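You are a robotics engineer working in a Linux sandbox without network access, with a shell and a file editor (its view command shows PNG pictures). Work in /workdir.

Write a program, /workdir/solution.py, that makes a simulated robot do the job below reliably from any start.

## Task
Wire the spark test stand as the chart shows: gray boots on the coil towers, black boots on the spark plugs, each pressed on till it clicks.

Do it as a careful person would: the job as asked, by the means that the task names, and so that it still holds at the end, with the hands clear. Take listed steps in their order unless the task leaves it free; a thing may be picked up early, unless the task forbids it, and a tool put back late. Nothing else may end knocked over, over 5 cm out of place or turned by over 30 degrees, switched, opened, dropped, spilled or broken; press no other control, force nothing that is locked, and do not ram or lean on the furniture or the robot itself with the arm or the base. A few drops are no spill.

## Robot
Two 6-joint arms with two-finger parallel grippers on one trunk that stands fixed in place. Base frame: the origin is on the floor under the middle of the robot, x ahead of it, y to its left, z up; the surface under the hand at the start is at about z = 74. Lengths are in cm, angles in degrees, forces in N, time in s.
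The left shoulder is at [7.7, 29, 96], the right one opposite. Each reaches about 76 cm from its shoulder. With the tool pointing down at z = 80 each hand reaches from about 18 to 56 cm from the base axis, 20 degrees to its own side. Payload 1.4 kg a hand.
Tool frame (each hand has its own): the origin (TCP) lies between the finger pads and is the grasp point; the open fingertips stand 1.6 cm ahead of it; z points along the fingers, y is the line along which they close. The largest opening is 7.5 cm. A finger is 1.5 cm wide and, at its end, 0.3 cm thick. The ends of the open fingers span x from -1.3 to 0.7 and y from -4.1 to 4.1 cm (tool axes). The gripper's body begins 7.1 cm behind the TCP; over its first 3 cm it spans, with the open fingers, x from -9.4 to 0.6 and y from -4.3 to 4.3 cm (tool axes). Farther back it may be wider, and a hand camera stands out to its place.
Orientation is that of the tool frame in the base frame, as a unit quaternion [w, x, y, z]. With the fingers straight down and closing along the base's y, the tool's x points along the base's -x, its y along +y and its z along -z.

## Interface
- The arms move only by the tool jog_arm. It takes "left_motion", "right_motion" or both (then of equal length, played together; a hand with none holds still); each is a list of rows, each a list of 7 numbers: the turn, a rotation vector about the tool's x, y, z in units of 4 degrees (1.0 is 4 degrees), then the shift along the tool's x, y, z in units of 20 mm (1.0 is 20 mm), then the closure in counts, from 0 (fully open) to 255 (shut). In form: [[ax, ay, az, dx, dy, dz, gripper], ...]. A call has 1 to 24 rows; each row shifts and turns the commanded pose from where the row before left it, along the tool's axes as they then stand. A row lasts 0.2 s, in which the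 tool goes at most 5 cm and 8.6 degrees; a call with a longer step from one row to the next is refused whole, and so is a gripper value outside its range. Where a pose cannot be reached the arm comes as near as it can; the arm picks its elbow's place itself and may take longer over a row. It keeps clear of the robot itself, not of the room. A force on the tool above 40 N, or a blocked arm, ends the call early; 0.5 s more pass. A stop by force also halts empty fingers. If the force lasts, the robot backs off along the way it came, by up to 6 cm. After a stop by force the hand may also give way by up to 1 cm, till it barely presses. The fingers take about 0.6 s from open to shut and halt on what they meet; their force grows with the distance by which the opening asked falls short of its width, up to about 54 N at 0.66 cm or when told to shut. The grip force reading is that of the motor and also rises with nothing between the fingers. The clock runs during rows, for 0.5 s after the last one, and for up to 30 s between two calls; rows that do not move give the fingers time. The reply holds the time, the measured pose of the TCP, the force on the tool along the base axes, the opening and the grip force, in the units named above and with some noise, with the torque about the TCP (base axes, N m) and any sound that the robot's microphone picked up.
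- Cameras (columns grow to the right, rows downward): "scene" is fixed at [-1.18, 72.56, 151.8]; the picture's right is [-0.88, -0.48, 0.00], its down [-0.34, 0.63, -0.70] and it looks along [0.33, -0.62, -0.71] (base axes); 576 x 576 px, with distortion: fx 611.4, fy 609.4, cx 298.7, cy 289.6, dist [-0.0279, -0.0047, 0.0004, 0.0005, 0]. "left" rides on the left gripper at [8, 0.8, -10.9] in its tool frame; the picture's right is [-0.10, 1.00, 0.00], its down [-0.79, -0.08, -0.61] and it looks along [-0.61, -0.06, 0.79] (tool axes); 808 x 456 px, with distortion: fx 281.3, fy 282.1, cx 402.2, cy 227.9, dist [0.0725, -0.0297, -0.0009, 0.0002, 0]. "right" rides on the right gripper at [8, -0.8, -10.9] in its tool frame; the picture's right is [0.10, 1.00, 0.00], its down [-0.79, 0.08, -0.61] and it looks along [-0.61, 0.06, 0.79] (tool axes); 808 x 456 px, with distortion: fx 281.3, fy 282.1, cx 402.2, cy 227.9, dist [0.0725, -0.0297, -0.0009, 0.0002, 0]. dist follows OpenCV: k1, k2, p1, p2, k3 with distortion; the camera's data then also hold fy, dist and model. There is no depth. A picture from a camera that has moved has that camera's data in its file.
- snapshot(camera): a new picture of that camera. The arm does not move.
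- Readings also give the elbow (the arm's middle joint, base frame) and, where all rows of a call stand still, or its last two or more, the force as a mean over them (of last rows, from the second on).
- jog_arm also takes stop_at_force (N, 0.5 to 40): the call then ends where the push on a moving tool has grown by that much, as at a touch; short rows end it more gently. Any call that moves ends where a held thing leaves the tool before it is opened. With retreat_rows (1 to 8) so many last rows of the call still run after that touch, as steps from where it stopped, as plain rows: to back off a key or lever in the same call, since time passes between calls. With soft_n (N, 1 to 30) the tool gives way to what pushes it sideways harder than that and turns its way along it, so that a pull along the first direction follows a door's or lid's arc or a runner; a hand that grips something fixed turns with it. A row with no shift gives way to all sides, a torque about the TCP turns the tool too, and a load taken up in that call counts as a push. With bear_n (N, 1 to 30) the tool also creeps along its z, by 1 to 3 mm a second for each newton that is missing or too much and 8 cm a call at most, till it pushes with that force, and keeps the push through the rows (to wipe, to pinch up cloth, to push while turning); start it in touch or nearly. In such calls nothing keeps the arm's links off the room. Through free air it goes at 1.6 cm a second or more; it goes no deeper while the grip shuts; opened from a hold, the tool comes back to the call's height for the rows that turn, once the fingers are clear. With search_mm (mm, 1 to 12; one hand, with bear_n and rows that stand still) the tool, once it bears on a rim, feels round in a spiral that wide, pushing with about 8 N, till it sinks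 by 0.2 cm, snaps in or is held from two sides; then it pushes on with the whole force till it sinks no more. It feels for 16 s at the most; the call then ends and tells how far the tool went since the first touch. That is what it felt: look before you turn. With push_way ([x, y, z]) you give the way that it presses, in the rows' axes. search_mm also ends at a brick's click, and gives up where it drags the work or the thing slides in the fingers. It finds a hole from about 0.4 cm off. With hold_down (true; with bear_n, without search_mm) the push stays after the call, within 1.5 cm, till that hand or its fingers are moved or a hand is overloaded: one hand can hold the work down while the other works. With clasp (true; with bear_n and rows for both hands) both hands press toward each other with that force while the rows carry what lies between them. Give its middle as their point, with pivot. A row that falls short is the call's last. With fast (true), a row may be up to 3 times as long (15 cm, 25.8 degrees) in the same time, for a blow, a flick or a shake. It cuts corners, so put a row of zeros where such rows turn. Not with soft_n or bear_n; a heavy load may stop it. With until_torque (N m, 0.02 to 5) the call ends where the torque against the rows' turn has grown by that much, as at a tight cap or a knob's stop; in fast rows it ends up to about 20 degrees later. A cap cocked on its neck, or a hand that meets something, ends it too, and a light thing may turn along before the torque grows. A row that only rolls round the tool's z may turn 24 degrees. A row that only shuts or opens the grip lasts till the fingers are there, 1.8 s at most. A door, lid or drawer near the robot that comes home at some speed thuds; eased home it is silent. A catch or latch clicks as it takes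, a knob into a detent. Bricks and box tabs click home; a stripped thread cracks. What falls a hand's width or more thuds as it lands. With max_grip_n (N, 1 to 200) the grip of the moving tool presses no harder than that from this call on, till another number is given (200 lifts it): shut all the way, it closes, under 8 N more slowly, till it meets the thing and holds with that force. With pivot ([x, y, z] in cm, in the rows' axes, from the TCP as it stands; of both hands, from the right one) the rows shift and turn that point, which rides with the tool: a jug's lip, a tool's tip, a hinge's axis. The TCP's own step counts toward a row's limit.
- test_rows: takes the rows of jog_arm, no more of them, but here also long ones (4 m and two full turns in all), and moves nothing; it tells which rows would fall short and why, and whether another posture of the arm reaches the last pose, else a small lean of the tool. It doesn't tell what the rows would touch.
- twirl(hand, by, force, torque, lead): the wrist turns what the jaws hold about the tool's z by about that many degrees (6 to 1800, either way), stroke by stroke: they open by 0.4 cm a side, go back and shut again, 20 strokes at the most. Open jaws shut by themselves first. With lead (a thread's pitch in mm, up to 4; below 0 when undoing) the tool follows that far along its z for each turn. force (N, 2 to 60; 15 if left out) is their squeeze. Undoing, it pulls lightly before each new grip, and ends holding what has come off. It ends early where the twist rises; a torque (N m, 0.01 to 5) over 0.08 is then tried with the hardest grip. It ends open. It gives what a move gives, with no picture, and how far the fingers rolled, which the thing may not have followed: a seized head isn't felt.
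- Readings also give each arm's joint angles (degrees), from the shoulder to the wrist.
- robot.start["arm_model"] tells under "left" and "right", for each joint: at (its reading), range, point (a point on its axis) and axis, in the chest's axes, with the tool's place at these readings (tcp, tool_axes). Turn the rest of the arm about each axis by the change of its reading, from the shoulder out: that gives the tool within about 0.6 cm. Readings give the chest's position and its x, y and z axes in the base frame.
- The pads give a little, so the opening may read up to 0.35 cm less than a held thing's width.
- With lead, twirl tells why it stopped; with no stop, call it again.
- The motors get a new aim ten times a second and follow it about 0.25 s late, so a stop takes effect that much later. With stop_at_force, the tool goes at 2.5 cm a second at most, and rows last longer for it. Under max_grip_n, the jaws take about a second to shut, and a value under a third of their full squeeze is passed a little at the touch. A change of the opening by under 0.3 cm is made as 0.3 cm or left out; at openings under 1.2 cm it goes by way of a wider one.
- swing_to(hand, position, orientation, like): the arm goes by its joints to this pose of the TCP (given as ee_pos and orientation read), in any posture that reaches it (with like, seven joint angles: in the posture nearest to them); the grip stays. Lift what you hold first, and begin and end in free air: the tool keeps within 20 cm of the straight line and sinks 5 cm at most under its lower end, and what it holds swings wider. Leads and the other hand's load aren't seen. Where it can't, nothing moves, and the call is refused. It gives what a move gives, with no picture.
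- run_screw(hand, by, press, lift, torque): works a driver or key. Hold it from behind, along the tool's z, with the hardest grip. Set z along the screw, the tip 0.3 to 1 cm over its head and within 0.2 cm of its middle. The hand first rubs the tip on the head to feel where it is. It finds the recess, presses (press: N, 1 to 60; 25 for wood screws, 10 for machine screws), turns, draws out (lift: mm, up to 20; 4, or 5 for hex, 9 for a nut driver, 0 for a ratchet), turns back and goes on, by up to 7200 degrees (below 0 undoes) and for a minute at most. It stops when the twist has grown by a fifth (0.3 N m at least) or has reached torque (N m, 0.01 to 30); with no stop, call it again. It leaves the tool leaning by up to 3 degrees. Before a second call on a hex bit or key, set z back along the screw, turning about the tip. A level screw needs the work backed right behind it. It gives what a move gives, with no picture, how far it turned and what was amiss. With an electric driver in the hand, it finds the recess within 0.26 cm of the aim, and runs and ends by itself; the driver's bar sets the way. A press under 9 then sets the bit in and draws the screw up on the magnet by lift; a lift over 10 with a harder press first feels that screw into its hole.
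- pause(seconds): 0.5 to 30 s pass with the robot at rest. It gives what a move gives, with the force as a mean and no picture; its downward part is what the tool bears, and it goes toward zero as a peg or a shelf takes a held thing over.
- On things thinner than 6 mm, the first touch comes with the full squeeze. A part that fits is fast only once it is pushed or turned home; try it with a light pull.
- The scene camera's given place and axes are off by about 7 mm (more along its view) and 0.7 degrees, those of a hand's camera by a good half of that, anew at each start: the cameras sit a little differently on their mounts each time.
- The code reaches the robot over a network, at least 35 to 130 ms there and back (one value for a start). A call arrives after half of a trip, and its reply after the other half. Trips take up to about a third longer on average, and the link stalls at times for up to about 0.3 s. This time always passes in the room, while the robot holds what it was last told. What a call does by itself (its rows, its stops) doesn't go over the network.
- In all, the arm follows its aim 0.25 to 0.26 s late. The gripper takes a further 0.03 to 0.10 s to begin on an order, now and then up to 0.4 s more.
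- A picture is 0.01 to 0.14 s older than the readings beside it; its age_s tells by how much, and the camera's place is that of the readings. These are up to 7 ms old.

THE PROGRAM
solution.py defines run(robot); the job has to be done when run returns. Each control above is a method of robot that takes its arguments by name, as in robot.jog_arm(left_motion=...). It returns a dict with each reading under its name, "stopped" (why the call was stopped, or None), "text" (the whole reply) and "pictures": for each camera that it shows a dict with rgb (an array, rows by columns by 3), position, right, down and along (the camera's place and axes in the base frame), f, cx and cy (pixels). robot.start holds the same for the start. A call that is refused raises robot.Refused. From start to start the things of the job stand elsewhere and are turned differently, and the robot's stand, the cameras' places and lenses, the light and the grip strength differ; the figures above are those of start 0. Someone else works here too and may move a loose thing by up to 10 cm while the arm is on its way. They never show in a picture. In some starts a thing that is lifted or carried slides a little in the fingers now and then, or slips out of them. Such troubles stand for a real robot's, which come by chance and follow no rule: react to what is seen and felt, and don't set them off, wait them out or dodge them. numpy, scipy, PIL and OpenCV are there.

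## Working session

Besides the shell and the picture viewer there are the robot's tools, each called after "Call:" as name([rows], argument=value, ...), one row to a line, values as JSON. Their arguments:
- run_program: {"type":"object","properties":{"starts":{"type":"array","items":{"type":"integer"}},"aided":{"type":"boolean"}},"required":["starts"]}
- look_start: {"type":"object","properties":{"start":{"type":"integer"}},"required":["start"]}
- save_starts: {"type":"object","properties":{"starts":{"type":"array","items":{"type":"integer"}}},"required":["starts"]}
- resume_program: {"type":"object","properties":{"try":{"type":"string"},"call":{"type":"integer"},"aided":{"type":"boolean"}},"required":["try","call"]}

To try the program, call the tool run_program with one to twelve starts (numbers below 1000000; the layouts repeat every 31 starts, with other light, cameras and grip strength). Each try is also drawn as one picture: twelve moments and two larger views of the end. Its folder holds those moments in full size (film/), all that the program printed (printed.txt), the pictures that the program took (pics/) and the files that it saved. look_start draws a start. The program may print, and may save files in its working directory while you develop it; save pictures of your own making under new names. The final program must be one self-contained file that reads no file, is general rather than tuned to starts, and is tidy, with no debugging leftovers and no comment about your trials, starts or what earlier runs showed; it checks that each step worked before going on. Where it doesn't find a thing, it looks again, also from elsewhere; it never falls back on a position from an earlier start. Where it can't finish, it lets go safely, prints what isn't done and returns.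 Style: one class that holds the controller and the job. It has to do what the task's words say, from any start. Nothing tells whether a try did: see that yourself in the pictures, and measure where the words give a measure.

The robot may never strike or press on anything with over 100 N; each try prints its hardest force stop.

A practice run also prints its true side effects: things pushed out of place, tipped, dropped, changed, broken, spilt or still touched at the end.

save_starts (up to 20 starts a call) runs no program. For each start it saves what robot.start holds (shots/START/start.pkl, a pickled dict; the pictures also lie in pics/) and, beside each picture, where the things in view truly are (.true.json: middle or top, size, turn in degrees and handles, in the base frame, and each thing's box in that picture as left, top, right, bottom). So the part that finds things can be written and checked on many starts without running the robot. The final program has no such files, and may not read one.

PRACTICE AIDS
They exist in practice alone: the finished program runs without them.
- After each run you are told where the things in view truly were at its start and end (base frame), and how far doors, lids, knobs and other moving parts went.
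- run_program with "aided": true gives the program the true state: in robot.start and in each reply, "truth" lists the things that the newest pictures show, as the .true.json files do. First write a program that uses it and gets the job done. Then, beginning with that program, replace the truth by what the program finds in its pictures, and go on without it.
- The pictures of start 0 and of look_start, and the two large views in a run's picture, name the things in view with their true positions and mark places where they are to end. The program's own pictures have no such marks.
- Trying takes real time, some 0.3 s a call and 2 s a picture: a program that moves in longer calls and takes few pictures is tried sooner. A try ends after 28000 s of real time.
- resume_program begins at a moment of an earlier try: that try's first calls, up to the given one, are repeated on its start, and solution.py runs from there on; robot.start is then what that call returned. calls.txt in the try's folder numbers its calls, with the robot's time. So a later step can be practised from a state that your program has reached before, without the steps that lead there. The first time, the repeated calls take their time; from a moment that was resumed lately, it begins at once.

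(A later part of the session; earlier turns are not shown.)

```bash
cd /workdir; cat src/f_cables.py; cat dev/wrap.py; cat dev/lg.py; cat dev/two.py
```

```text
# ------------------------------------------------------------------ cables

STEP, NODES = 0.8, 41
LYING = np.interp(np.arange(NODES), [0, 12, 28, 40], [0.95, 0.35, 0.35, 0.95])  # heights along a lead that lies flat
GIRTH = np.r_[1.0, 1, 1, 0.9, 0.7, [CABLE] * NODES, 0.7, 0.9, 1, 1, 1]  # radii along a lead, from mouth to mouth


def triangulated(boot, views):
    """A boot from one view, placed along its line of sight by the others."""
    sight = np.r_[0, 0, 0, unit(boot.eye - along(boot, 0.0)) @ boot.pose[:3, :3]]
    found, merits = copy(boot), [boot.merit]
    found.covariance = boot.covariance + 0.8 * np.outer(sight, sight)
    for view in views:
        hidden = flagged(view.hidden, project(view, along(found, np.array([-1.5, 0, 2])))).any()
        if np.linalg.norm(view.pose[:3, 3] - boot.eye) > 4 and not hidden:
            again = fit_boot(view, loosened(found, 2, 0.15))
            merits.append(again.merit)
            if again.merit > 0.6:
                found = again
    found.merit = np.mean(sorted(merits)[-2:])
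    return found


def off_cable(view, points):
    """From 0 for points on the middle of a cable in the picture to 1 for points clear of all red; NaN if unseen."""
    if not hasattr(view, "inset"):
        inside, outside = (cv2.distanceTransform(np.uint8(mask), cv2.DIST_L2, 5) for mask in (view.red, ~view.red))
        view.inset = cv2.GaussianBlur(inside - outside, (0, 0), 0.8)
    pixels, depth = project(view, points), (points - view.pose[:3, 3]) @ view.pose[:3, 2]
    miss = np.clip((CABLE - sample(view.inset, pixels) * depth / view.focal[0]) / 0.6, 0, 1)
    return np.where(flagged(view.hidden, pixels), np.nan, miss ** 1.5)


def trace(views, boot, others):
    """Points along a boot's cable and their misfit, by a beam search for a gently bent way to another boot."""
    random = np.random.default_rng(0)
    ends = np.array([along(other, 0.0) for other in others if other.kind != boot.kind] + [99 * Z])
    paths = along(boot, 0.0) + random.normal(0, [0.1, 0.1, 0.25], (60, 1, 3))
    ways, costs = np.tile(-boot.pose[:3, 0], (60, 1)), np.zeros(60)
    for node in range(1, NODES):
        parent = np.repeat(np.arange(len(costs)), 5000 // len(costs))
        supple = 0.16 + 0.24 * np.exp(-((node - NODES / 2) / 5) ** 4)
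        swerve = random.normal(0, [1.3, 1.3, 0.8], (len(parent), 3)) * random.uniform(0.1, 1.3, (len(parent), 1))
        way = unit(ways[parent] + supple * swerve)
        points = paths[parent, -1] + STEP * way
        misses = np.array([off_cable(view, points) for view in views])
        short = np.linalg.norm(points[:, None] - ends, axis=2).min(axis=1) - (NODES - node) * STEP
        cost = (costs[parent] + 0.12 * ((way - ways[parent]) ** 2 @ [1, 1, 2.5]) / supple ** 2
                + 2 * (np.nansum(misses, axis=0) + 0.3) / (np.isfinite(misses).sum(axis=0) + 0.5)
                + 0.03 * np.abs(points[:, 2] - LYING[node]) + 0.1 * np.clip(short, 0, 3) ** 2)
        order = np.argsort(cost)[:2500]
        cells = np.rint(np.c_[points * 2, way * 2.5])[order] @ 601.0 ** np.arange(6)[::-1]
        keep = order[np.sort(np.unique(cells, return_index=True)[1])[:250]]
        paths, ways, costs = np.concatenate([paths[parent[keep]], points[keep, None]], axis=1), way[keep], cost[keep]
    return paths[0], costs[0]


def apart(first, second):
    """Distances, as seen from above, between two sets of points."""
    return np.linalg.norm(first[:, None, :2] - second[None, :, :2], axis=2)


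def traced_leads(views, boots):
    """The leads that these boots belong to: each with its boots by kind, and points from mouth to mouth."""
    found, leads = [(*trace(views, boot, boots), boot) for boot in boots], []
    for cable, misfit, boot in sorted(found, key=lambda entry: entry[1] - 15 * entry[2].merit):
        overlaps = [(apart(cable, lead.points).min(axis=1) < 0.7).mean() + 0.35 * (lead.boots.get(boot.kind) is boot)
                    for lead in leads]
        if misfit > 45 + 80 * max(boot.merit - 0.7, 0) or max(overlaps, default=0) > 0.6:
            continue
        misses = [np.linalg.norm(along(other, 0.0) - cable[-1]) + 9 * (other.kind == boot.kind) for other in boots]
        ends = [boots[np.argmin(misses)]] * int(min(misses) < 3)
        stations = STEP * np.arange(1, 6)
        beyond = along(ends[0], stations) if ends else cable[-1] + np.outer(stations, unit(cable[-1] - cable[-4]) * [1, 1, 0])
        points = np.vstack([along(boot, stations[::-1]), cable, beyond])
        glow = [np.where(off_cable(view, points) < 0.3,
                         np.log(sample(cv2.dilate(view.tint, np.ones((3, 3))), project(view, points)) + 9), np.nan)
                for view in views]
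        leads.append(SimpleNamespace(boots={end.kind: end for end in ends + [boot]}, points=points, glow=np.array(glow),
                                     on_top=False))
    return leads


def beneath(lead, other):
    """From 0 to 1: how likely a lead passes under another somewhere. It is lower there, and in the other's shadow.

    Where two cables clearly cross, it is taken to be beneath unless it shows to be on top.
    """
    distance, lower = apart(lead.points, other.points), other.points[:, 2] - lead.points[:, 2:]
    darker, signs = other.glow[:, None] - lead.glow[:, :, None], [0.0]
    ways = [unit(np.gradient(each.points * [1, 1, 0], axis=0)) * (GIRTH == CABLE)[:, None] for each in (lead, other)]
    for i, j in np.argwhere((distance == minimum_filter(distance, 7)) & (distance < 0.75) & (abs(lower) < 3.5)):
        near = (distance < 1.7) & np.outer(*(abs(np.arange(len(GIRTH)) - node) < 3 for node in (i, j)))
        signs.append(lower[i, j] / 1.5 + 20 * np.nansum(darker[:, near]) / (np.isfinite(darker[:, near]).sum() + 5)
                     + 0.9 * abs(np.cross(ways[0][i], ways[1][j])[2]) + 1.5 * (other.on_top - lead.on_top))
    return np.tanh(max(signs)) * (lead is not other)


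def lie_of(lead):
    """A level frame between a lead's boots; its x points away from the bend."""
    middle = lead.points[[2, -3]].mean(axis=0)
    way = middle - lead.points[20:31].mean(axis=0)
    return boot_pose([*middle[:2], 1.0], np.arctan2(way[1], way[0]))


def seen_from_gray(lead):
    """A lead's points in the frame of its gray boot, beginning with that one."""
    points = apply(inverse(levelled(lead.boots["gray"])), lead.points)
    return points if np.linalg.norm(points[5]) < np.linalg.norm(points[-6]) else points[::-1]


def wing_of(lead):
    """To which side of its gray boot's heading a lead bends: 1 to the left, -1 to the right."""
    ways = np.diff(seen_from_gray(lead)[13:-13], axis=0)
    return 1 if np.cross(ways[:-1], ways[1:])[:, 2].sum() < 0 else -1


def is_crossed(lead):
    """Whether a lead's two ends lie across each other."""
    return len(lead.boots) == 2 and wing_of(lead) * seen_from_gray(lead)[-4, 1] < 1.0


# ================= development wrapper
import pickle, time, os, traceback
np.set_printoptions(precision=2, suppress=True, linewidth=220, legacy='1.25')
DEG = np.repeat([57.3, 1], 3)
def W(*a):
    with open('log.txt', 'a') as f: print(*a, file=f)
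class Counting:
    def __init__(s, r): s.r = r; s.n = 0; s.start = r.start; s.Refused = r.Refused; s.pic = None
    def jog_arm(s, **k):
        s.n += 1; r = s.r.jog_arm(**k)
        x = [l for l in r['text'].split('\n') if not l.startswith(('t:', 'left_', 'right_', 'chest')) and 'joints allow' not in l and not l.startswith('stops so far')]
        if x or r['stopped']: W('      !! call', s.n, r['stopped'], x)
        return r
    def swing_to(s, **k):
        s.n += 1; W('      !! swing', s.n); return s.r.swing_to(**k)
    def snapshot(s, **k):
        s.n += 1; r = s.r.snapshot(**k); s.pic = r['pictures'][k['camera']]; s.truth = r.get('truth'); return r
def bdesc(b):
    a = b.pose[:3, 0]
    return f"{b.kind[0]}{along(b, length_of(b.kind) / 2)} yaw{np.degrees(np.arctan2(a[1], a[0])):.0f} up{np.degrees(np.arcsin(a[2])):.0f} m{getattr(b, 'merit', 0):.2f}"
def pdesc(T):
    R = T[:3, :3] @ DOWN; e = Rotation.from_matrix(R).as_euler('ZXY', degrees=True)
    return f"{T[:3, 3]} y{e[0]:.0f} l{e[1]:.0f} p{-e[2]:.0f}"
FITS = []
_fit = fit_boot
def fit_boot(view, boot):
    f = _fit(view, boot); FITS.append((view.pose, boot, f)); return f
class Dev(SparkStandWirer):
    shot = 0; pending = None; quiet = False; op = -1
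    def flush(s):
        if s.pending:
            d = s.pending; d['fits'] = FITS[-3:] if len(FITS) <= 3 else []; d['loose'] = s.loose if len(FITS) > 3 else []
            pickle.dump(d, open(f"v{d['n']:03d}.pkl", 'wb'))
        FITS.clear(); s.pending = None
    def look(s, view=None, gap=None, place=True):
        s.flush(); before = s.tool(); t = time.time()
        v = super().look(view, gap, place); s.shot += 1; v.share = getattr(v, 'share', -1)
        p = dict(s.robot.pic); p['rgb'] = cv2.imencode('.jpg', p['rgb'], [1, 97])[1]
        s.pending = dict(n=s.shot, pic=p, pose=v.pose.copy(), hand=s.hand, mount=s.mount[s.hand], gap=s.gap(), depths=dict(s.depths), held=s.held, expected=before @ s.mount[s.hand], truth=getattr(s.robot, "truth", None), errors=s.errors.copy(), share=v.share)
        W(f"    look {s.shot} c{s.robot.n} {s.hand[0]} share {v.share:.2f} at {pdesc(s.tool())} corr {(s.tool() - before)[:3, 3]} {np.degrees(turn_of(s.tool()[:3, :3] @ before[:3, :3].T))} gap {s.gap()} cpu {time.time() - t:.1f}")
        return v
    def drive(s, stops, *a, **k):
        ok = super().drive(stops, *a, **k); s.drives = getattr(s, 'drives', 0) + 1
        if s.quiet is not False:
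            h = s.hand; R = s.tool()[:3, :3] @ s.held.pose[:3, 0]
            W(f"      c{s.robot.n} mouth {s.mouth(s.quiet)} ax {np.degrees(R[1:])} F {s.reply[h + '_force']} lag {(s.aim[h] - s.reading(h))[:3, 3]} gap {s.gap()}")
        elif getattr(s, 'goal', None) is not None: s.tr.append(str((s.tool() - s.goal)[:3, 3]))
        return ok
    def reach(s, goal, *a, **k):
        s.goal, s.tr = goal, []; r = super().reach(goal, *a, **k); s.goal = None
        W(f"    reach c{s.robot.n} {pdesc(goal)} {' '.join(s.tr)} F {s.reply[s.hand + '_force']}"); return r
    def travel(s, goal, *a, **k):
        super().travel(goal, *a, **k); W(f"    travel c{s.robot.n} t{s.reply['t']:.0f} {s.hand[0]} {pdesc(goal)} err {(s.tool() - goal)[:3, 3]} q {np.degrees(s.joints()).round()}")
    def slide(s, post, rolled, depth, most):
        W('    slide', post, round(depth, 2)); s.quiet = post
        try: return super().slide(post, rolled, depth, most)
        finally: s.quiet = False
    def plan(s, boot, *a, **k):
        t = time.time(); p = super().plan(boot, *a, **k)
        W(f"    plan {bdesc(boot)} -> {p.hand} cost {p.cost:.2f} grip {pdesc(p.roll @ p.grip)} cpu {time.time() - t:.1f}"); return p
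    def survey(s, *a, **k):
        t = time.time(); v = super().survey(*a, **k); W('    loose', '; '.join(map(bdesc, s.loose))); s.views = v; return v
    def find_lead(s, post):
        l = super().find_lead(post); s.flush()
        pickle.dump(dict(best=l, lying=s.lying, loose=s.loose, shots=list(range(s.shot - len(s.views) + 1, s.shot + 1))), open(f'leads{s.shot:03d}.pkl', 'wb')); s.views = None
        W(f"    # LEAD look {s.shot} {bdesc(l.boots.get('gray') or l.boots['black'])} wing {'gray' in l.boots and wing_of(l)} crossed {is_crossed(l)} ends {len(l.boots)} others {len(s.lying)}"); return l
    def find_black(s, lead):
        b = super().find_black(lead); s.views = None; W(f"    # BLACK look {s.shot} {bdesc(b)}"); return b
    def lay_down(s, *a):
        W('    # LAY', a); super().lay_down(*a)
    def uncross(s, lead):
        r = super().uncross(lead); W('    # UNCROSS', r); return r
    def plan_pinch(s, lead):
        p = super().plan_pinch(lead); W(f"    # PINCHPLAN cost {p.cost:.2f} {pdesc(p.pose)}"); return p
    def pinch(s, lead, plan):
        W(f"    # PINCH look {s.shot + 1}"); return super().pinch(lead, plan)
    def draw(s, boot, plan):
        W('    # DRAW', bdesc(boot), plan.shift, plan.hand, round(plan.cost, 2), pdesc(plan.pose)); super().draw(boot, plan)
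    def inspect(s):
        s.flush(); s.op += 1; W(f'== op {s.op} inspect look {s.shot + 1}')
        super().inspect(); W('    # INSPECT', ' '.join(f"{k}:{v:.2f}" for k, v in sorted(s.depths.items())))
    def follow(s, stops):
        try: super().follow(stops)
        finally:
            if s.held: W(f"    follow c{s.robot.n} {pdesc(s.tool())} F {s.reply[s.hand + '_force']} gap {s.gap()}")
    def open_to(s, gap):
        if gap == 0 and FITS: W('    boot', bdesc(FITS[-1][2]), s.versus(FITS[-1][2]))
        super().open_to(gap)
        if gap == 0: W('    squeeze gap', s.gap(), s.reply[s.hand + '_gripper_force'])
    def see_on(s, post):
        try: return super().see_on(post)
        finally: W('    seen', post, bdesc(FITS[-1][2]), 'mouth', along(FITS[-1][2], length_of(kind_of(post))) - tip_of(post))
    def let_go(s):
        import sys
        W('    # NOTE', f'c{s.robot.n} look {s.shot}', sys.exc_info()[1]); s.notes = getattr(s, 'notes', 0) + 1
        if s.notes >= 12: raise KeyboardInterrupt
        super().let_go()
    def calibrate_hands(s):
        if not RESUME: super().calibrate_hands()
    def versus(s, b):
        T = s.robot.truth
        if not T: return ''
        T = [t for t in (T['things'] if isinstance(T, dict) else T) if t['name'] == b.kind + ' boot']
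        if not T: return ''
        b = carried(stand_pose(s.errors), b); c = along(b, length_of(b.kind) / 2); t = min(T, key=lambda t: np.linalg.norm(c - t['centre']))
        return f"| est-true {c - t['centre']} up {np.degrees(np.arcsin(b.pose[2, 0])):.1f} tilt {t.get('tilt')}"
    def check_held(s, post):
        old = s.held; super().check_held(post); g = s.grip_now(); s.pending['held'] = s.held; s.pending['held0'] = old
        W(f"    held {'COVERED' if old is s.held else 'moved'} {np.linalg.norm(along(old, 4.5) - along(s.held, 4.5)):.2f} grip {pdesc(g)} mouth {apply(s.tool(), along(s.held, length_of(s.held.kind)))} {s.versus(carried(s.tool(), s.held))}")
    def wire(s, lead, posts):
        s.turn = getattr(s, 'turn', 0) + 1
        if s.turn <= getattr(s, 'skip', 0): return
        s.flush(); s.views = None
        pickle.dump({k: v for k, v in s.__dict__.items() if k not in ('robot', 'reply')} | dict(calls=s.robot.n), open(f'ck{s.op + 1:02d}.pkl', 'wb'))
        super().wire(lead, posts)
    def move(s, lead, post):
        s.flush(); s.op += 1
        W(f"== op {s.op} {lead}->{post} c{s.robot.n} t{s.reply['t']:.0f} real {time.time() - s.t0:.0f}")
        if s.op >= STOP: raise KeyboardInterrupt
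        super().move(lead, post)
def run(robot):
    r = Counting(robot)
    try:
        if RESUME:
            d = Dev.__new__(Dev); d.__dict__.update(pickle.load(open(RESUME, 'rb'))); d.robot, d.reply, r.n = r, robot.start, d.calls
            if 'left_ee_pos' not in d.reply: d.reply = robot.pause(seconds=0.5); r.n += 1
            d.t0 = time.time(); d.skip, d.turn = d.turn - 1, 0; d.run()
        else:
            d = Dev(r); d.t0 = time.time(); d.run()
    except KeyboardInterrupt: pass
    except Exception:
        W(traceback.format_exc()); print(traceback.format_exc().split('\n')[-2])
    d.flush(); W('== end', d.reply['t'], time.time() - d.t0); print('op', getattr(d, 'op', None), 't', d.reply['t'], 'real', round(time.time() - d.t0), len(d.depths), 'on')
# lg.py run start ops [kinds]   kinds: letters l(ook) t(ravel) r(each) p(lan) h(eld) b(oot) s(lide) S(slide in full) o(loose) q(squeeze)
import sys,re
def ids(a): return [k for x in a.split(',') for k in (range(int(x.split('-')[0]),int(x.split('-')[-1])+1))]
run,start,ops=int(sys.argv[1]),sys.argv[2],ids(sys.argv[3]); K=sys.argv[4] if len(sys.argv)>4 else 'hbsv'
op=-1; sl=[]
def sq(l): return re.sub(r'\[ ','[',re.sub(r' +',' ',l.strip())).replace('. ',' ').replace(' ]',']')
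def flush():
    if sl and 's' in K: print('    ',' '.join(sl))
    sl.clear()
for l in open(f'/workdir/runs/{run:03d}_start{start}/log.txt'):
    m=re.match(r'== op (\d+)',l)
    if m: flush(); op=int(m[1])
    if op not in ops: continue
    if re.search(r"None \['stops so far[^']*'\]", l): continue
    w=l.split()
    if not w: continue
    if re.match(r'c\d+$',w[0]):
        if 'S' in K: print(sq(l))
        m=re.search(r'mouth \[(.*?)\].*F \[(.*?)\]',l); x=[float(v) for v in m[1].split()]; F=[float(v) for v in m[2].split(',')]
        sl.append(f'{x[0]:.2f}/{-F[0]:.0f}'+(f'({x[1]:.1f},{x[2]:.1f})' if max(abs(x[1]),abs(x[2]))>0.2 else '')); continue
    key={'look':'l','travel':'t','reach':'r','plan':'p','held':'h','boot':'b','slide':'s','loose':'o','squeeze':'q','seen':'v','follow':'f'}.get(w[0])
    if w[0]=='!!' and 'snap' in l: sl.append('SNAP'); continue
    flush()
    if key=='s':
        if 's' in K: sl.append(sq(l))
    elif key is None:
        if not l.startswith(('  File','    ','Traceback')) or w[0] in('!!','#'): print(sq(l)[:150])
    elif key in K: print('  ',sq(l)[:330 if key=='o' else 170])
flush()
# two.py mode cols run:start:n ...
from vv import *
mode=sys.argv[1]; ims=[]; lab=[]
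for a in sys.argv[3:]:
    run,s,ns=a.split(':')
    for n in ids(ns):
        v,d=loadv(run,s,n); sc={'z':2.2,'f':1,'m':1.3,'s':.66}[mode]; im=bgr(v,sc,.7)
        if mode in 'fm':
            try: dots(im,project(v,clear_edges(v,stand_model(),v.hidden|v.red)[0]),sc,(0,255,255),0)
            except Exception: pass
        for b in d['loose']: draw_boot(im,v,b,sc)
        for pose,b0,b in d['fits'][-1:]:
            v.pose=pose; draw_boot(im,v,b,sc,False)
        if d['held'] is not None:
            v.pose=d['mount']; h=d['held']; dots(im,np.vstack([rim_pixels(v,h,0,CABLE),rim_pixels(v,h,*PROFILE[h.kind][-1])]),sc,(0,255,0),1)
        if mode=='z': im=im[int(70*sc):int(270*sc),int(335*sc):int(470*sc)]
        if mode=='m': im=im[0:int(300*sc),int(230*sc):int(575*sc)]
        ims.append(im); lab.append(f'{s}:{n}')
show(ims,int(sys.argv[2]),1,lab)
```

```bash
cd /workdir; grep -n "== op\|#\|!!" runs/038_start574/log.txt | grep -v "out of reach" | cut -c1-220 | head -90
```

```text
9:== op 0 D->D c10 t21 real 34
24:    # LEAD look 8 g[16.37 17.67  0.91] yaw-96 up3 m0.97 wing 1 crossed False ends 2 others 3
34:    # NOTE c29 look 11 the fingers didn't get down beside the boot
37:== op 1 D->D c32 t68 real 122
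51:    # LEAD look 15 g[-10.33  30.21   1.15] yaw-121 up1 m1.04 wing 1 crossed False ends 2 others 3
53:    # PINCHPLAN cost 0.65 [-2.5  42.77  1.66] y34 l0 p-0
55:    # PINCH look 16
80:    # LEAD look 21 g[16.55 17.65  1.11] yaw-94 up3 m1.00 wing 1 crossed False ends 2 others 3
90:    # NOTE c72 look 24 the fingers didn't get down beside the boot
93:== op 2 D->D c75 t162 real 275
110:    # LEAD look 29 g[ 1.87 36.76  1.21] yaw-117 up1 m1.04 wing 1 crossed False ends 2 others 3
112:    # PINCHPLAN cost 0.63 [ 9.02 49.58  1.66] y40 l0 p-0
114:    # PINCH look 30
139:    # LEAD look 35 g[ 6.58 34.4   1.07] yaw-120 up1 m1.04 wing 1 crossed False ends 2 others 3
141:    # PINCHPLAN cost 0.62 [14.19 46.97  1.77] y38 l0 p12
143:    # PINCH look 36
173:    # LEAD look 42 g[ 3.59 32.64  0.94] yaw-91 up0 m1.04 wing 1 crossed False ends 2 others 5
216:      !! call 169 None ['heard: snap']
222:== op 3 D->5 c174 t352 real 635
228:    # BLACK look 51 b[-3.06 11.3   0.9 ] yaw29 up-1 m1.04
266:== op 4 C->C c212 t398 real 747
279:    # LEAD look 61 g[ 5.78 23.59  0.93] yaw-135 up0 m0.96 wing -1 crossed True ends 2 others 2
280:    # PINCHPLAN cost 0.65 [15.71 34.38  1.66] y70 l0 p-0
285:    # NOTE c224 look 62 the boot isn't where it was seen
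288:== op 5 C->C c226 t434 real 802
302:    # LEAD look 66 g[17.54 29.16  0.93] yaw-122 up2 m1.04 wing 1 crossed False ends 2 others 3
304:    # PINCHPLAN cost 0.72 [25.14 41.63  1.82] y38 l0 p24
306:    # PINCH look 67
333:    # LEAD look 73 g[18.64 33.71  0.98] yaw-102 up3 m1.04 wing 1 crossed False ends 2 others 2
335:    # PINCHPLAN cost 0.78 [21.92 48.71  1.82] y55 l0 p24
348:    # LAY (1, 0.0)
366:    # LEAD look 80 g[-2.61 26.24  0.85] yaw-86 up-1 m1.04 wing 1 crossed False ends 2 others 2
385:    # NOTE c298 look 84 the boot has turned in the fingers
389:== op 6 C->C c304 t604 real 1135
402:    # LEAD look 88 g[-2.28 25.98  1.03] yaw-78 up1 m1.04 wing 1 crossed False ends 2 others 2
440:      !! call 344 None ['heard: snap']
446:== op 7 C->4 c349 t673 real 1289
452:    # BLACK look 96 b[-3.05 15.17  0.87] yaw26 up-1 m1.04
462:    # DRAW b[-3.05 15.17  0.87] yaw26 up-1 m1.04 (-2.5, 0, 0) left 0.09 [-7.34 13.06  1.92] y26 l-8 p-7
463:    # PINCH look 97
476:    # BLACK look 99 b[-4.49 16.22  0.83] yaw37 up-1 m1.04
516:== op 8 B->B c404 t758 real 1473
528:    # LEAD look 109 g[ 5.96 23.44  0.93] yaw-133 up1 m0.97 wing -1 crossed True ends 2 others 1
529:    # PINCHPLAN cost 0.62 [15.58 34.7   1.66] y76 l0 p-0
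531:    # PINCH look 110
551:    # LEAD look 114 g[12.72 27.5   1.64] yaw-120 up5 m0.91 wing -1 crossed False ends 1 others 1
552:    # PINCHPLAN cost 0.62 [19.62 40.2   1.66] y95 l0 p-0
562:    # NOTE c443 look 117 the boot isn't where it was seen
565:== op 9 B->B c446 t845 real 1619
577:    # LEAD look 121 g[11.89 27.24  0.87] yaw-120 up-0 m0.97 wing -1 crossed True ends 2 others 1
578:    # PINCHPLAN cost 0.61 [18.62 40.37  1.66] y-91 l0 p-0
580:    # PINCH look 122
603:    # LEAD look 127 g[15.61 21.55  0.89] yaw-139 up3 m1.04 wing 1 crossed False ends 2 others 1
605:    # PINCHPLAN cost 0.64 [23.12 30.78  1.77] y74 l-0 p12
618:    # LAY (1, 0.0)
637:    # LEAD look 135 g[-2.59 25.78  0.85] yaw-88 up-2 m1.04 wing 1 crossed False ends 2 others 1
676:      !! call 536 None ['heard: snap']
682:== op 10 B->3 c541 t1014 real 1972
688:    # BLACK look 143 b[-2.93 16.4   0.9 ] yaw6 up-3 m0.99
697:    # DRAW b[-2.93 16.4   0.9 ] yaw6 up-3 m0.99 (-2.5, 0, 0) left 0.01 [-7.68 15.94  1.72] y6 l0 p-4
698:    # PINCH look 144
702:      !! call 550 stopped in row 2 (left hand): the force on the tool changed by as much as was asked; the commanded pose now lies on the row's line, as far along as the tool got ["stopped in row 2 (left hand): the f
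707:      !! swing 559
713:    # BLACK look 146 b[-3.12 16.18  0.86] yaw12 up-1 m1.01
751:== op 11 A->A c594 t1096 real 2183
764:    # LEAD look 157 b[17.02 32.4   0.74] yaw-74 up8 m0.92 wing False crossed False ends 1 others 0
765:    # PINCHPLAN cost 0.62 [13.25 45.51  1.66] y102 l0 p-0
766:    # PINCH look 158
788:    # LEAD look 163 g[10.29 35.38  1.03] yaw-100 up2 m0.94 wing -1 crossed True ends 2 others 0
789:    # PINCHPLAN cost 0.67 [11.57 49.9   1.77] y118 l0 p12
802:    # LAY (1, 1.3)
824:    # LEAD look 172 g[ 9.66 38.72  0.93] yaw-39 up-2 m1.02 wing 1 crossed False ends 2 others 0
863:      !! call 693 None ['heard: snap']
874:    # BLACK look 180 b[-3.14 23.54  0.83] yaw29 up-1 m1.04
876:== op 12 B->2 c702 t1268 real 2420
916:      !! call 736 None ['heard: snap']
922:== op 13 C->1 c740 t1310 real 2481
964:      !! call 774 None ['heard: snap']
970:== op 14 D->3 c779 t1350 real 2541
1014:== op 15 E->E c814 t1386 real 2598
1035:    # LEAD look 201 g[ -8.48 -18.07   1.03] yaw94 up2 m1.04 wing -1 crossed False ends 2 others 3
1054:    # NOTE c843 look 205 the boot has turned in the fingers
1058:== op 16 E->E c849 t1475 real 2764
1078:    # LEAD look 211 g[ -8.84 -18.11   0.87] yaw93 up2 m1.04 wing -1 crossed False ends 2 others 3
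1116:      !! call 894 None ['heard: snap']
1122:== op 17 E->4 c899 t1559 real 2945
1128:    # BLACK look 219 b[ -4.23 -12.05   0.93] yaw-31 up-1 m1.04
1166:      !! call 935 None ['heard: snap']
1172:== op 18 F->F c940 t1616 real 3047
1192:    # LEAD look 231 g[ -8.04 -30.24   0.79] yaw83 up-1 m1.04 wing -1 crossed False ends 2 others 2
```

```bash
cd /workdir; python dev/lg.py 38 574 0-1 lrpbq | cut -c1-200 | head -70; echo ......; python dev/lg.py 38 574 5,15 hfpq | cut -c1-200 | tail -42
```

```text
== op 0 D->D c10 t21 real 34
   look 5 c14 l share 0.82 at [-4.42 25.67 16.24] y-90 l0 p0 corr [-0.13 0 0] [-0.13 -0.04 -0.09] gap 3.21 cpu 1.9
   look 6 c16 l share 0.95 at [15.51 25.6 16.01] y-90 l0 p-0 corr [-0.24 -0.09 -0.2] [-0 -0.08 0.02] gap 3.21 cpu 2.4
   look 7 c18 l share -1.00 at [13.84 39.69 16.23] y-90 l0 p-0 corr [0 0 0.] [0 0 0.] gap 3.21 cpu 1.8
   look 8 c20 l share -1.00 at [-4.54 39.34 16.06] y-75 l-0 p0 corr [0 0 0.] [0 0 0.] gap 3.21 cpu 2.5
   plan g[-10.16 30.2 1.17] yaw-120 up1 m1.04 -> left cost 17.61 grip [2.35 0.51 0.81] y0 l-32 p9 cpu 0.2
   plan g[17.54 29.23 0.88] yaw-122 up2 m1.04 -> left cost 17.32 grip [2.35 0.23 0.93] y-0 l-14 p9 cpu 0.2
   plan g[6.05 22.85 0.98] yaw-97 up2 m0.93 -> left cost 1.58 grip [1.38 0 0.93] y-0 l0 p13 cpu 0.2
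   plan g[16.37 17.67 0.91] yaw-96 up3 m0.97 -> left cost 1.10 grip [1.38 0.11 0.92] y-0 l-7 p13 cpu 0.2
# LEAD look 8 g[16.37 17.67 0.91] yaw-96 up3 m0.97 wing 1 crossed False ends 2 others 3
   plan g[16.37 17.67 0.91] yaw-96 up3 m0.97 -> left cost 1.10 grip [1.38 0.11 0.92] y-0 l-7 p13 cpu 0.2
   plan g[16.37 17.67 0.91] yaw-96 up3 m0.97 -> left cost 1.10 grip [1.38 0.11 0.92] y-0 l-7 p13 cpu 0.2
   look 9 c22 l share 0.92 at [16.81 18.52 6.98] y-96 l-6 p16 corr [-0.3 -0.07 -0.07] [0.29 -0.45 0.01] gap 3.21 cpu 2.2
   plan g[16.34 17.72 0.93] yaw-95 up1 m1.04 -> left cost 0.66 grip [1.92 0.11 0.89] y-0 l-7 p17 cpu 0.3
   reach c24 [16.74 17.9 4] y-96 l-7 p18 [-0.06 0.07 0.23] [0.06 0.02 -0.03] F [-0.8, -0.3, 0.4]
   look 10 c25 l share 0.85 at [16.78 17.89 3.97] y-95 l-7 p18 corr [-0.02 -0.03 -0] [-0.01 -0.25 -0.04] gap 3.21 cpu 2.1
   reach c28 [16.47 17.95 1.9] y-95 l-7 p17 [-0.01 -0.21 1.04] [-0.26 -0.27 0.84] [-0.24 -0.2 0.66] F [6.6, 8.3, 29.6]
   look 11 c29 l share 0.73 at [16.62 17.87 3.3] y-94 l-7 p18 corr [0.39 0.12 0.74] [-0.47 -0.82 0.48] gap 3.21 cpu 3.0
# NOTE c29 look 11 the fingers didn't get down beside the boot
   reach c31 [16.95 18.64 5.65] y-94 l-7 p18 [0.74 0.43 -1.11] [0.21 0.18 -0.27] F [3.6, 0.0, -0.1]
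   reach c32 [17.16 18.83 8.38] y-95 l-6 p17 [0.16 0.25 -0.36] F [0.7, 0.3, -1.2]
== op 1 D->D c32 t68 real 122
   look 12 c34 l share 0.87 at [-4.26 25.83 15.96] y-90 l0 p0 corr [-0.02 -0.01 0.02] [-0.07 0.14 -0.14] gap 3.21 cpu 1.7
   look 13 c36 l share 0.95 at [15.59 25.61 15.94] y-90 l1 p0 corr [-0.17 -0.11 -0.22] [-0 -0.09 -0.04] gap 3.21 cpu 2.8
   look 14 c38 l share -1.00 at [13.82 39.76 16.19] y-90 l0 p-0 corr [0 0 0.] [0 0 0.] gap 3.21 cpu 1.6
   look 15 c40 l share -1.00 at [-4.6 39.38 16.03] y-75 l0 p-0 corr [0 0 0.] [0 0 0.] gap 3.21 cpu 2.2
   plan g[17.52 29.17 1.05] yaw-122 up3 m1.04 -> left cost 17.44 grip [2.57 0.38 0.94] y-0 l-22 p-4 cpu 0.3
   plan g[-10.33 30.21 1.15] yaw-121 up1 m1.04 -> left cost 17.91 grip [2.35 0.51 0.81] y0 l-32 p9 cpu 0.2
   plan g[6.05 22.83 0.98] yaw-97 up2 m0.93 -> left cost 1.52 grip [1.38 0 0.93] y-0 l0 p13 cpu 0.2
   plan g[16.49 17.63 1.01] yaw-94 up4 m1.04 -> left cost 0.40 grip [1.68 0.11 0.92] y-0 l-7 p13 cpu 0.2
# LEAD look 15 g[-10.33 30.21 1.15] yaw-121 up1 m1.04 wing 1 crossed False ends 2 others 3
   plan g[-10.33 30.21 1.15] yaw-121 up1 m1.04 -> left cost 17.91 grip [2.35 0.51 0.81] y0 l-32 p9 cpu 0.2
# PINCHPLAN cost 0.65 [-2.5 42.77 1.66] y34 l0 p-0
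   plan g[-10.33 30.21 1.15] yaw-121 up1 m1.04 -> left cost 1.73 grip [1.95 -0 0.71] y180 l0 p-4 cpu 0.1
# PINCH look 16
   look 16 c43 l share 0.00 at [-2.49 42.87 5.73] y34 l-0 p-0 corr [0 0 0.] [0 0 0.] gap 2.12 cpu 1.5
   reach c44 [-2.45 42.68 2.46] y34 l0 p-0 [0.03 -0.01 0.12] F [-0.2, -0.8, 1.6]
   squeeze gap 0.56 54.1
   reach c51 [9.49 48.93 5.37] y64 l0 p-1 [-0.02 -0.01 -0.02] F [0.0, 0.5, -1.6]
   reach c52 [9.47 48.93 8.35] y64 l0 p-1 [0.02 -0.03 -0.04] F [1.1, 1.3, -1.5]
   look 17 c55 l share 0.83 at [-4.32 26 16.06] y-90 l-0 p0 corr [-0.02 0.1 -0.02] [0 0.13 0.01] gap 3.16 cpu 2.4
   look 18 c57 l share 0.95 at [15.51 25.69 15.96] y-90 l0 p0 corr [-0.17 -0.11 -0.23] [0 -0.05 -0.04] gap 3.16 cpu 2.0
   look 19 c59 l share -1.00 at [13.46 39.86 16.23] y-90 l0 p-0 corr [0 0 0.] [0 0 0.] gap 3.16 cpu 1.6
   look 20 c61 l share -1.00 at [-4.48 39.58 16.13] y-75 l0 p-0 corr [0 0 0.] [0 0 0.] gap 3.16 cpu 2.1
   look 21 c63 l share -1.00 at [11.05 50.73 16.16] y-65 l-0 p-10 corr [0 0 0.] [0 0 0.] gap 3.16 cpu 1.5
   plan g[17.55 29.16 1.16] yaw-122 up3 m1.04 -> left cost 16.35 grip [2.57 0.38 0.94] y-0 l-22 p-4 cpu 0.3
   plan g[2 36.69 1.22] yaw-117 up1 m1.04 -> left cost 22.04 grip [2.35 0.51 0.81] y0 l-32 p9 cpu 0.2
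   plan g[5.95 23.37 0.98] yaw-113 up0 m0.93 -> left cost 4.70 grip [1.38 0 0.93] y-0 l0 p13 cpu 0.2
   plan g[16.55 17.65 1.11] yaw-94 up3 m1.00 -> left cost 0.04 grip [1.38 0.11 0.92] y-0 l-7 p13 cpu 0.2
# LEAD look 21 g[16.55 17.65 1.11] yaw-94 up3 m1.00 wing 1 crossed False ends 2 others 3
   plan g[16.55 17.65 1.11] yaw-94 up3 m1.00 -> left cost 0.04 grip [1.38 0.11 0.92] y-0 l-7 p13 cpu 0.2
   plan g[16.55 17.65 1.11] yaw-94 up3 m1.00 -> left cost 0.04 grip [1.38 0.11 0.92] y-0 l-7 p13 cpu 0.2
   look 22 c65 l share 0.92 at [16.84 18.57 6.67] y-95 l-7 p16 corr [-0.34 -0.15 -0.23] [0.22 -0.27 -0.11] gap 3.16 cpu 2.0
   plan g[16.33 17.7 0.92] yaw-96 up1 m1.04 -> left cost 1.09 grip [1.92 0.11 0.89] y-0 l-7 p17 cpu 0.2
   reach c67 [16.73 17.91 3.99] y-96 l-7 p18 [-0.06 0.23 0.06] [0.03 0.02 -0.05] F [-4.1, -0.1, 1.3]
   look 23 c68 l share 0.88 at [16.75 18.01 3.92] y-96 l-7 p18 corr [-0.01 0.08 -0.01] [0.08 -0.22 0.13] gap 3.16 cpu 1.5
   reach c71 [16.47 17.93 1.9] y-95 l-7 p17 [0.14 -0.03 1.04] [-0.15 -0.08 0.81] [-0.15 0 0.76] F [4.4, 10.1, 28.5]
   look 24 c72 l share 0.79 at [16.63 18.07 3.19] y-95 l-7 p18 corr [0.31 0.13 0.54] [-0.4 -0.52 0.34] gap 3.15 cpu 1.7
# NOTE c72 look 24 the fingers didn't get down beside the boot
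   reach c74 [16.98 18.81 5.56] y-95 l-7 p18 [0.3 -0.02 -1.44] [0.22 0.09 -0.22] F [1.8, 0.3, -1.7]
   reach c75 [17.2 18.9 8.33] y-95 l-6 p17 [0.25 0.07 -0.31] F [0.6, -1.1, -0.2]
......
   plan g[16.5 17.65 0.91] yaw-95 up3 m1.02 -> left cost 0.66 grip [1.68 0.11 0.92] y-0 l-7 p13 cpu 0.3
# LEAD look 73 g[18.64 33.71 0.98] yaw-102 up3 m1.04 wing 1 crossed False ends 2 others 2
   plan g[18.64 33.71 0.98] yaw-102 up3 m1.04 -> left cost 4.49 grip [1.98 0 0.93] y-0 l0 p13 cpu 0.2
# PINCHPLAN cost 0.78 [21.92 48.71 1.82] y55 l0 p24
   plan g[18.64 33.71 0.98] yaw-102 up3 m1.04 -> left cost 0.19 grip [2.62 0 0.72] y-0 l0 p-10 cpu 0.1
   plan g[18.64 33.71 0.98] yaw-102 up3 m1.04 -> left cost 0.19 grip [2.62 0 0.72] y-0 l0 p-10 cpu 0.1
   plan g[18.77 33.81 1] yaw-101 up3 m1.03 -> left cost 0.18 grip [2.62 0 0.72] y-0 l0 p-10 cpu 0.1
   squeeze gap 1.22 54.2
   follow c271 [18.78 33.38 5.5] y-101 l-1 p-8 F [-3.5, -0.4, -0.4] gap 1.22
# LAY (1, 0.0)
   follow c272 [-1.08 25.42 22.59] y-90 l-0 p-9 F [2.2, 0.3, 0.6] gap 1.22
   follow c273 [-2.99 25.57 2.2] y-90 l0 p-9 F [-0.2, -0.4, 1.3] gap 1.22
   plan g[-2.61 26.24 0.85] yaw-86 up-1 m1.04 -> left cost 0.00 grip [1.38 0 0.93] y-0 l0 p13 cpu 0.2
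   plan g[5.96 23.46 0.94] yaw-133 up1 m0.98 -> left cost 27.85 grip [2.35 0.23 0.93] y-0 l-14 p9 cpu 0.2
   plan g[16.49 17.64 0.95] yaw-96 up4 m0.99 -> left cost 0.82 grip [1.68 0.11 0.92] y-0 l-7 p13 cpu 0.3
# LEAD look 80 g[-2.61 26.24 0.85] yaw-86 up-1 m1.04 wing 1 crossed False ends 2 others 2
   plan g[-2.61 26.24 0.85] yaw-86 up-1 m1.04 -> left cost 0.00 grip [1.38 0 0.93] y-0 l0 p13 cpu 0.2
   plan g[-2.61 26.24 0.85] yaw-86 up-1 m1.04 -> left cost 0.00 grip [1.38 0 0.93] y-0 l0 p13 cpu 0.2
   plan g[-2.59 26.17 1.08] yaw-85 up-1 m1.04 -> left cost 0.00 grip [1.38 0 0.93] y-0 l0 p13 cpu 0.2
   squeeze gap 1.22 54.1
   follow c293 [-2.52 26.85 6.08] y-85 l0 p13 F [2.6, 0.4, -0.9] gap 1.24
   follow c294 [-6.02 26.66 24.92] y-74 l0 p13 F [2.7, -0.2, 0.0] gap 1.22
   follow c296 [-5.49 14.15 4.9] y-0 l0 p12 F [-0.4, -0.2, -0.1] gap 1.22
   follow c297 [-3.87 6.22 4.54] y0 l-0 p12 F [0.8, -0.1, 1.9] gap 1.77
# NOTE c298 look 84 the boot has turned in the fingers
   follow c301 [-2.55 26.78 2.04] y-84 l0 p13 F [-0.4, 0.8, 4.9] gap 1.9
== op 15 E->E c814 t1386 real 2598
   plan g[10.18 -22.16 0.76] yaw94 up1 m1.04 -> right cost 10.93 grip [1.38 0.35 0.86] y-0 l-22 p13 cpu 0.4
   plan g[-8.48 -18.07 1.03] yaw94 up2 m1.04 -> right cost 0.09 grip [1.98 -0.11 0.92] y-0 l7 p13 cpu 0.2
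   plan g[19.33 -30.22 0.84] yaw105 up3 m1.03 -> right cost 0.00 grip [1.98 0 0.93] y-0 l0 p13 cpu 0.2
   plan g[-7.68 -29.98 1.03] yaw82 up1 m0.90 -> right cost 1.50 grip [1.98 0 0.93] y-0 l0 p13 cpu 0.2
# LEAD look 201 g[-8.48 -18.07 1.03] yaw94 up2 m1.04 wing -1 crossed False ends 2 others 3
   plan g[-8.48 -18.07 1.03] yaw94 up2 m1.04 -> right cost 0.09 grip [1.98 -0.11 0.92] y-0 l7 p13 cpu 0.2
   plan g[-8.48 -18.07 1.03] yaw94 up2 m1.04 -> right cost 0.09 grip [1.98 -0.11 0.92] y-0 l7 p13 cpu 0.3
   plan g[-8.54 -18.06 1.01] yaw95 up1 m1.04 -> right cost 0.14 grip [1.98 -0.11 0.92] y-0 l7 p13 cpu 0.2
   squeeze gap 1.24 54.2
   follow c838 [-7.8 -18.38 5.61] y95 l7 p13 F [-3.2, -2.0, -0.1] gap 1.26
   follow c839 [-5.86 -26.11 24.7] y75 l0 p13 F [0.4, 0.7, 0.5] gap 1.24
   follow c841 [-4.98 -10.2 4.75] y0 l-0 p13 F [0.3, 0.5, 0.0] gap 1.24
   follow c842 [-3.22 -2.28 4.41] y-0 l-0 p13 F [0.2, 0.0, 1.0] gap 1.79
# NOTE c843 look 205 the boot has turned in the fingers
   follow c846 [-8.59 -18.54 2.07] y95 l7 p13 F [0.2, -0.9, 7.5] gap 1.94
```

```bash
cd /workdir; grep -n "== op\|#\|!!" runs/038_start574/log.txt | grep -v "out of reach" | cut -c1-220 | tail -n +91
```

```text
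1231:      !! call 988 None ['heard: snap']
1237:== op 19 F->5 c993 t1704 real 3213
1243:    # BLACK look 239 b[ -3.07 -14.98   0.96] yaw-23 up-1 m1.01
1253:    # DRAW b[ -3.07 -14.98   0.96] yaw-23 up-1 m1.01 (-1, -4, 0) left 0.38 [ -7.48 -13.13   1.88] y-23 l8 p-4
1255:    # PINCH look 240
1269:    # BLACK look 242 b[ -4.39 -18.81   0.97] yaw-40 up-1 m1.04
1306:== op 20 G->G c1051 t1802 real 3371
1324:    # LEAD look 254 g[ 19.28 -30.39   0.58] yaw105 up3 m1.04 wing -1 crossed False ends 2 others 1
1363:      !! call 1097 None ['heard: snap']
1369:== op 21 G->6 c1102 t1880 real 3509
1375:    # BLACK look 262 b[ -3.09 -18.08   0.89] yaw-20 up-1 m1.02
1411:== op 22 H->H c1138 t1925 real 3595
1422:    # LEAD look 272 g[  9.88 -22.22   0.65] yaw94 up1 m1.04 wing -1 crossed False ends 2 others 0
1424:    # PINCHPLAN cost 0.62 [ 10.74 -35.32   1.66] y-92 l0 p-0
1437:    # LAY (-1, -0.0)
1453:    # LEAD look 279 g[ -2.93 -25.42   0.86] yaw88 up0 m1.04 wing -1 crossed False ends 2 others 0
1492:      !! call 1205 None ['heard: snap']
1503:    # BLACK look 287 b[ -3.39 -23.99   0.85] yaw-29 up-1 m1.04
1505:== op 23 G->8 c1214 t2039 real 3786
1547:      !! call 1250 None ['heard: snap']
1553:== op 24 F->7 c1255 t2084 real 3874
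1570:      !! call 1268 stopped in row 7 (right hand): the held thing left the tool; the commanded pose is now the measured one ['heard: thud', 'stopped in row 7 (right hand): the held thing left the tool; the commanded 
1572:    # NOTE c1268 look 294 the arm was stopped on its way
1575:== op 25 F->7 c1271 t2103 real 3905
1576:      !! swing 1273
1587:    # BLACK look 298 b[ -3.89 -23.49   3.19] yaw-30 up-3 m0.98
1596:    # DRAW b[ -3.89 -23.49   3.19] yaw-30 up-3 m0.98 (-1, -4, 0) right 0.0 [ -8.04 -21.12   3.41] y-30 l0 p-1
1597:    # PINCH look 299
1602:    # NOTE c1287 look 299 the fingers missed the cable
1605:== op 26 F->7 c1290 t2153 real 4000
1616:    # BLACK look 303 b[ -3.85 -23.45   3.35] yaw-29 up-0 m0.98
1625:    # DRAW b[ -3.85 -23.45   3.35] yaw-29 up-0 m0.98 (-1, -4, 0) right 0.0 [ -8.02 -21.1    3.36] y-29 l-0 p-1
1626:    # PINCH look 304
1631:    # NOTE c1305 look 304 the fingers missed the cable
1634:== op 27 F->7 c1308 t2204 real 4089
1645:    # BLACK look 308 b[ -3.86 -23.48   3.39] yaw-30 up1 m1.01
1654:    # DRAW b[ -3.86 -23.48   3.39] yaw-30 up1 m1.01 (-1, -4, 0) right 0.0 [ -8.02 -21.11   3.31] y-30 l0 p-1
1655:    # PINCH look 309
1660:    # NOTE c1323 look 309 the fingers missed the cable
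1663:== op 28 F->7 c1326 t2259 real 4191
1674:    # BLACK look 313 b[ -3.87 -23.46   3.24] yaw-30 up-2 m1.03
1683:    # DRAW b[ -3.87 -23.46   3.24] yaw-30 up-2 m1.03 (-1, -4, 0) right 0.0 [ -8.02 -21.08   3.41] y-30 l0 p-1
1684:    # PINCH look 314
1689:    # NOTE c1342 look 314 the fingers missed the cable
1692:== op 29 F->7 c1345 t2330 real 4369
1703:    # BLACK look 318 b[ -3.87 -23.45   3.21] yaw-30 up-2 m1.03
1712:    # DRAW b[ -3.87 -23.45   3.21] yaw-30 up-2 m1.03 (-1, -4, 0) right 0.0 [ -8.02 -21.07   3.4 ] y-30 l0 p-1
1713:    # PINCH look 319
1718:    # NOTE c1360 look 319 the fingers missed the cable
```

```bash
cd /workdir; python dev/lg.py 38 574 24-25 lrpbqfht | cut -c1-200 | head -70; cd dev; python two.py f 2 38:574:84,205,297,299
```

```text
== op 24 F->7 c1255 t2084 real 3874
   plan b[4.95 -2 10.35] yaw0 up0 m0.00 -> right cost 0.00 grip [2.9 0 0.61] y-0 l0 p17 cpu 0.4
   travel c1256 t2087 r [5.27 -2 15.96] y-0 l0 p17 err [0.06 0.1 -0.21] q [53 43 62 61 104 50.]
   look 293 c1257 r share 0.78 at [5.27 -1.97 15.7] y-0 l0 p17 corr [-0.07 -0.06 -0.04] [-0.1 0.38 0.06] gap 2.92 cpu 1.6
   reach c1259 [5.2 -2.06 11.26] y3 l0 p21 [0.05 -0.08 -0.33] [0.04 -0 -0.06] F [2.6, 3.2, 0.7]
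   look 294 c1260 r share 0.70 at [5.27 -2.13 11.17] y2 l-0 p21 corr [0.03 -0.07 -0.03] [-0.11 -0.05 -0.28] gap 2.92 cpu 1.6
   boot b[4.8 -2.06 10.46] yaw3 up1 m1.04
   squeeze gap 1.65 54.6
!! call 1268 stopped in row 7 (right hand): the held thing left the tool; the commanded pose is now the measured one ['heard: thud', 'stopped in row 7
   follow c1268 [2.61 -10.15 13.9] y-0 l-0 p21 F [0.8, 0.6, -0.2] gap 0.0
# NOTE c1268 look 294 the arm was stopped on its way
   reach c1270 [1.71 -10.13 16.24] y-0 l-0 p21 [-0.05 0.08 -0.14] F [1.2, 0.6, -1.1]
   reach c1271 [1.66 -10.04 19.09] y-0 l-0 p21 [-0.01 0.03 -0.16] F [0.7, -0.3, -1.3]
== op 25 F->7 c1271 t2103 real 3905
!! swing 1273
   travel c1273 t2105 r [-5.77 -12.31 12.23] y-0 l0 p10 err [0.04 -0.07 0.02] q [54 16 112 43 99 52.]
   look 295 c1274 r share 0.83 at [-5.7 -12.37 12.27] y0 l-0 p10 corr [0.03 0 0.02] [-0.21 -0 -0.31] gap 3.2 cpu 1.5
   travel c1275 t2112 r [-5.48 -17.19 12.23] y60 l0 p10 err [-0.06 -0.06 0.1] q [51 8 121 37 89 -10.]
   look 296 c1276 r share 0.84 at [-5.64 -17.23 12.39] y60 l-0 p10 corr [-0.1 0.02 0.06] [-0.1 -0.05 0.12] gap 3.2 cpu 1.6
   travel c1277 t2117 r [-4.29 -5.34 12.36] y40 l0 p-0 err [-0.06 -0.07 0.1] q [58 38 79 59 91 17.]
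   look 297 c1278 r share 0.82 at [-4.33 -5.5 12.53] y40 l-0 p0 corr [0.01 -0.1 0.07] [-0.13 0.03 -0.22] gap 3.2 cpu 1.6
   travel c1279 t2134 r [-3.57 -19.42 12.36] y-20 l0 p-0 err [0.15 -0.09 0.07] q [37 12 117 47 90 55.]
   look 298 c1280 r share 0.72 at [-3.47 -19.52 12.5] y-20 l0 p-0 corr [-0.05 -0.01 0.06] [0.1 0.04 0.01] gap 3.2 cpu 2.1
# BLACK look 298 b[-3.89 -23.49 3.19] yaw-30 up-3 m0.98
   plan b[-3.89 -23.49 3.19] yaw-30 up-3 m0.98 -> right cost 1.52 grip [2.99 0 0.66] y-0 l0 p9 cpu 0.3
   plan b[-6.39 -23.49 0.88] yaw-30 up0 m0.00 -> right cost 1.76 grip [3.17 0.12 1] y-0 l-7 p-4 cpu 0.3
   plan b[-7.89 -23.49 0.88] yaw-30 up0 m0.00 -> right cost 1.84 grip [2.98 0 1.02] y-0 l0 p-10 cpu 0.3
   plan b[-7.89 -20.49 0.88] yaw-30 up0 m0.00 -> right cost 1.79 grip [3.17 0 1.01] y-0 l0 p-4 cpu 0.3
   plan b[-7.89 -26.49 0.88] yaw-30 up0 m0.00 -> right cost 0.22 grip [3.17 0 1.01] y-0 l0 p-4 cpu 0.3
   plan b[-4.89 -19.49 0.88] yaw-30 up0 m0.00 -> left cost 1.67 grip [2.65 0.12 0.95] y0 l-7 p9 cpu 0.3
   plan b[-4.89 -27.49 0.88] yaw-30 up0 m0.00 -> right cost 0.18 grip [3.08 0 1] y-0 l0 p1 cpu 0.3
   plan b[-4.89 -27.49 0.88] yaw-30 up0 m0.00 -> right cost 0.18 grip [3.08 0 1] y-0 l0 p1 cpu 0.3
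# DRAW b[-3.89 -23.49 3.19] yaw-30 up-3 m0.98 (-1, -4, 0) right 0.0 [-8.04 -21.12 3.41] y-30 l0 p-1
# PINCH look 299
   travel c1282 t2144 r [-8.04 -21.12 7.41] y-30 l0 p-1 err [0 -0.23 0.08] q [38 8 136 32 90 67.]
   look 299 c1283 r share 0.80 at [-8.09 -21.41 7.49] y-30 l0 p-1 corr [-0.06 -0.06 -0] [0.03 -0.29 0.05] gap 2.11 cpu 1.4
   reach c1284 [-8.24 -21.47 4.21] y-30 l0 p-1 [0.04 -0.07 -0.02] F [-0.9, 0.1, 1.4]
   squeeze gap 0.0 41.1
# NOTE c1287 look 299 the fingers missed the cable
   reach c1289 [-8.18 -21.52 5.17] y-30 l0 p-1 [-0.06 0.01 -0.05] F [0.5, 0.3, -2.1]
   reach c1290 [-8.23 -21.51 8.12] y-30 l0 p-1 [-0.04 -0.01 0.05] F [0.5, -0.6, -2.1]
```

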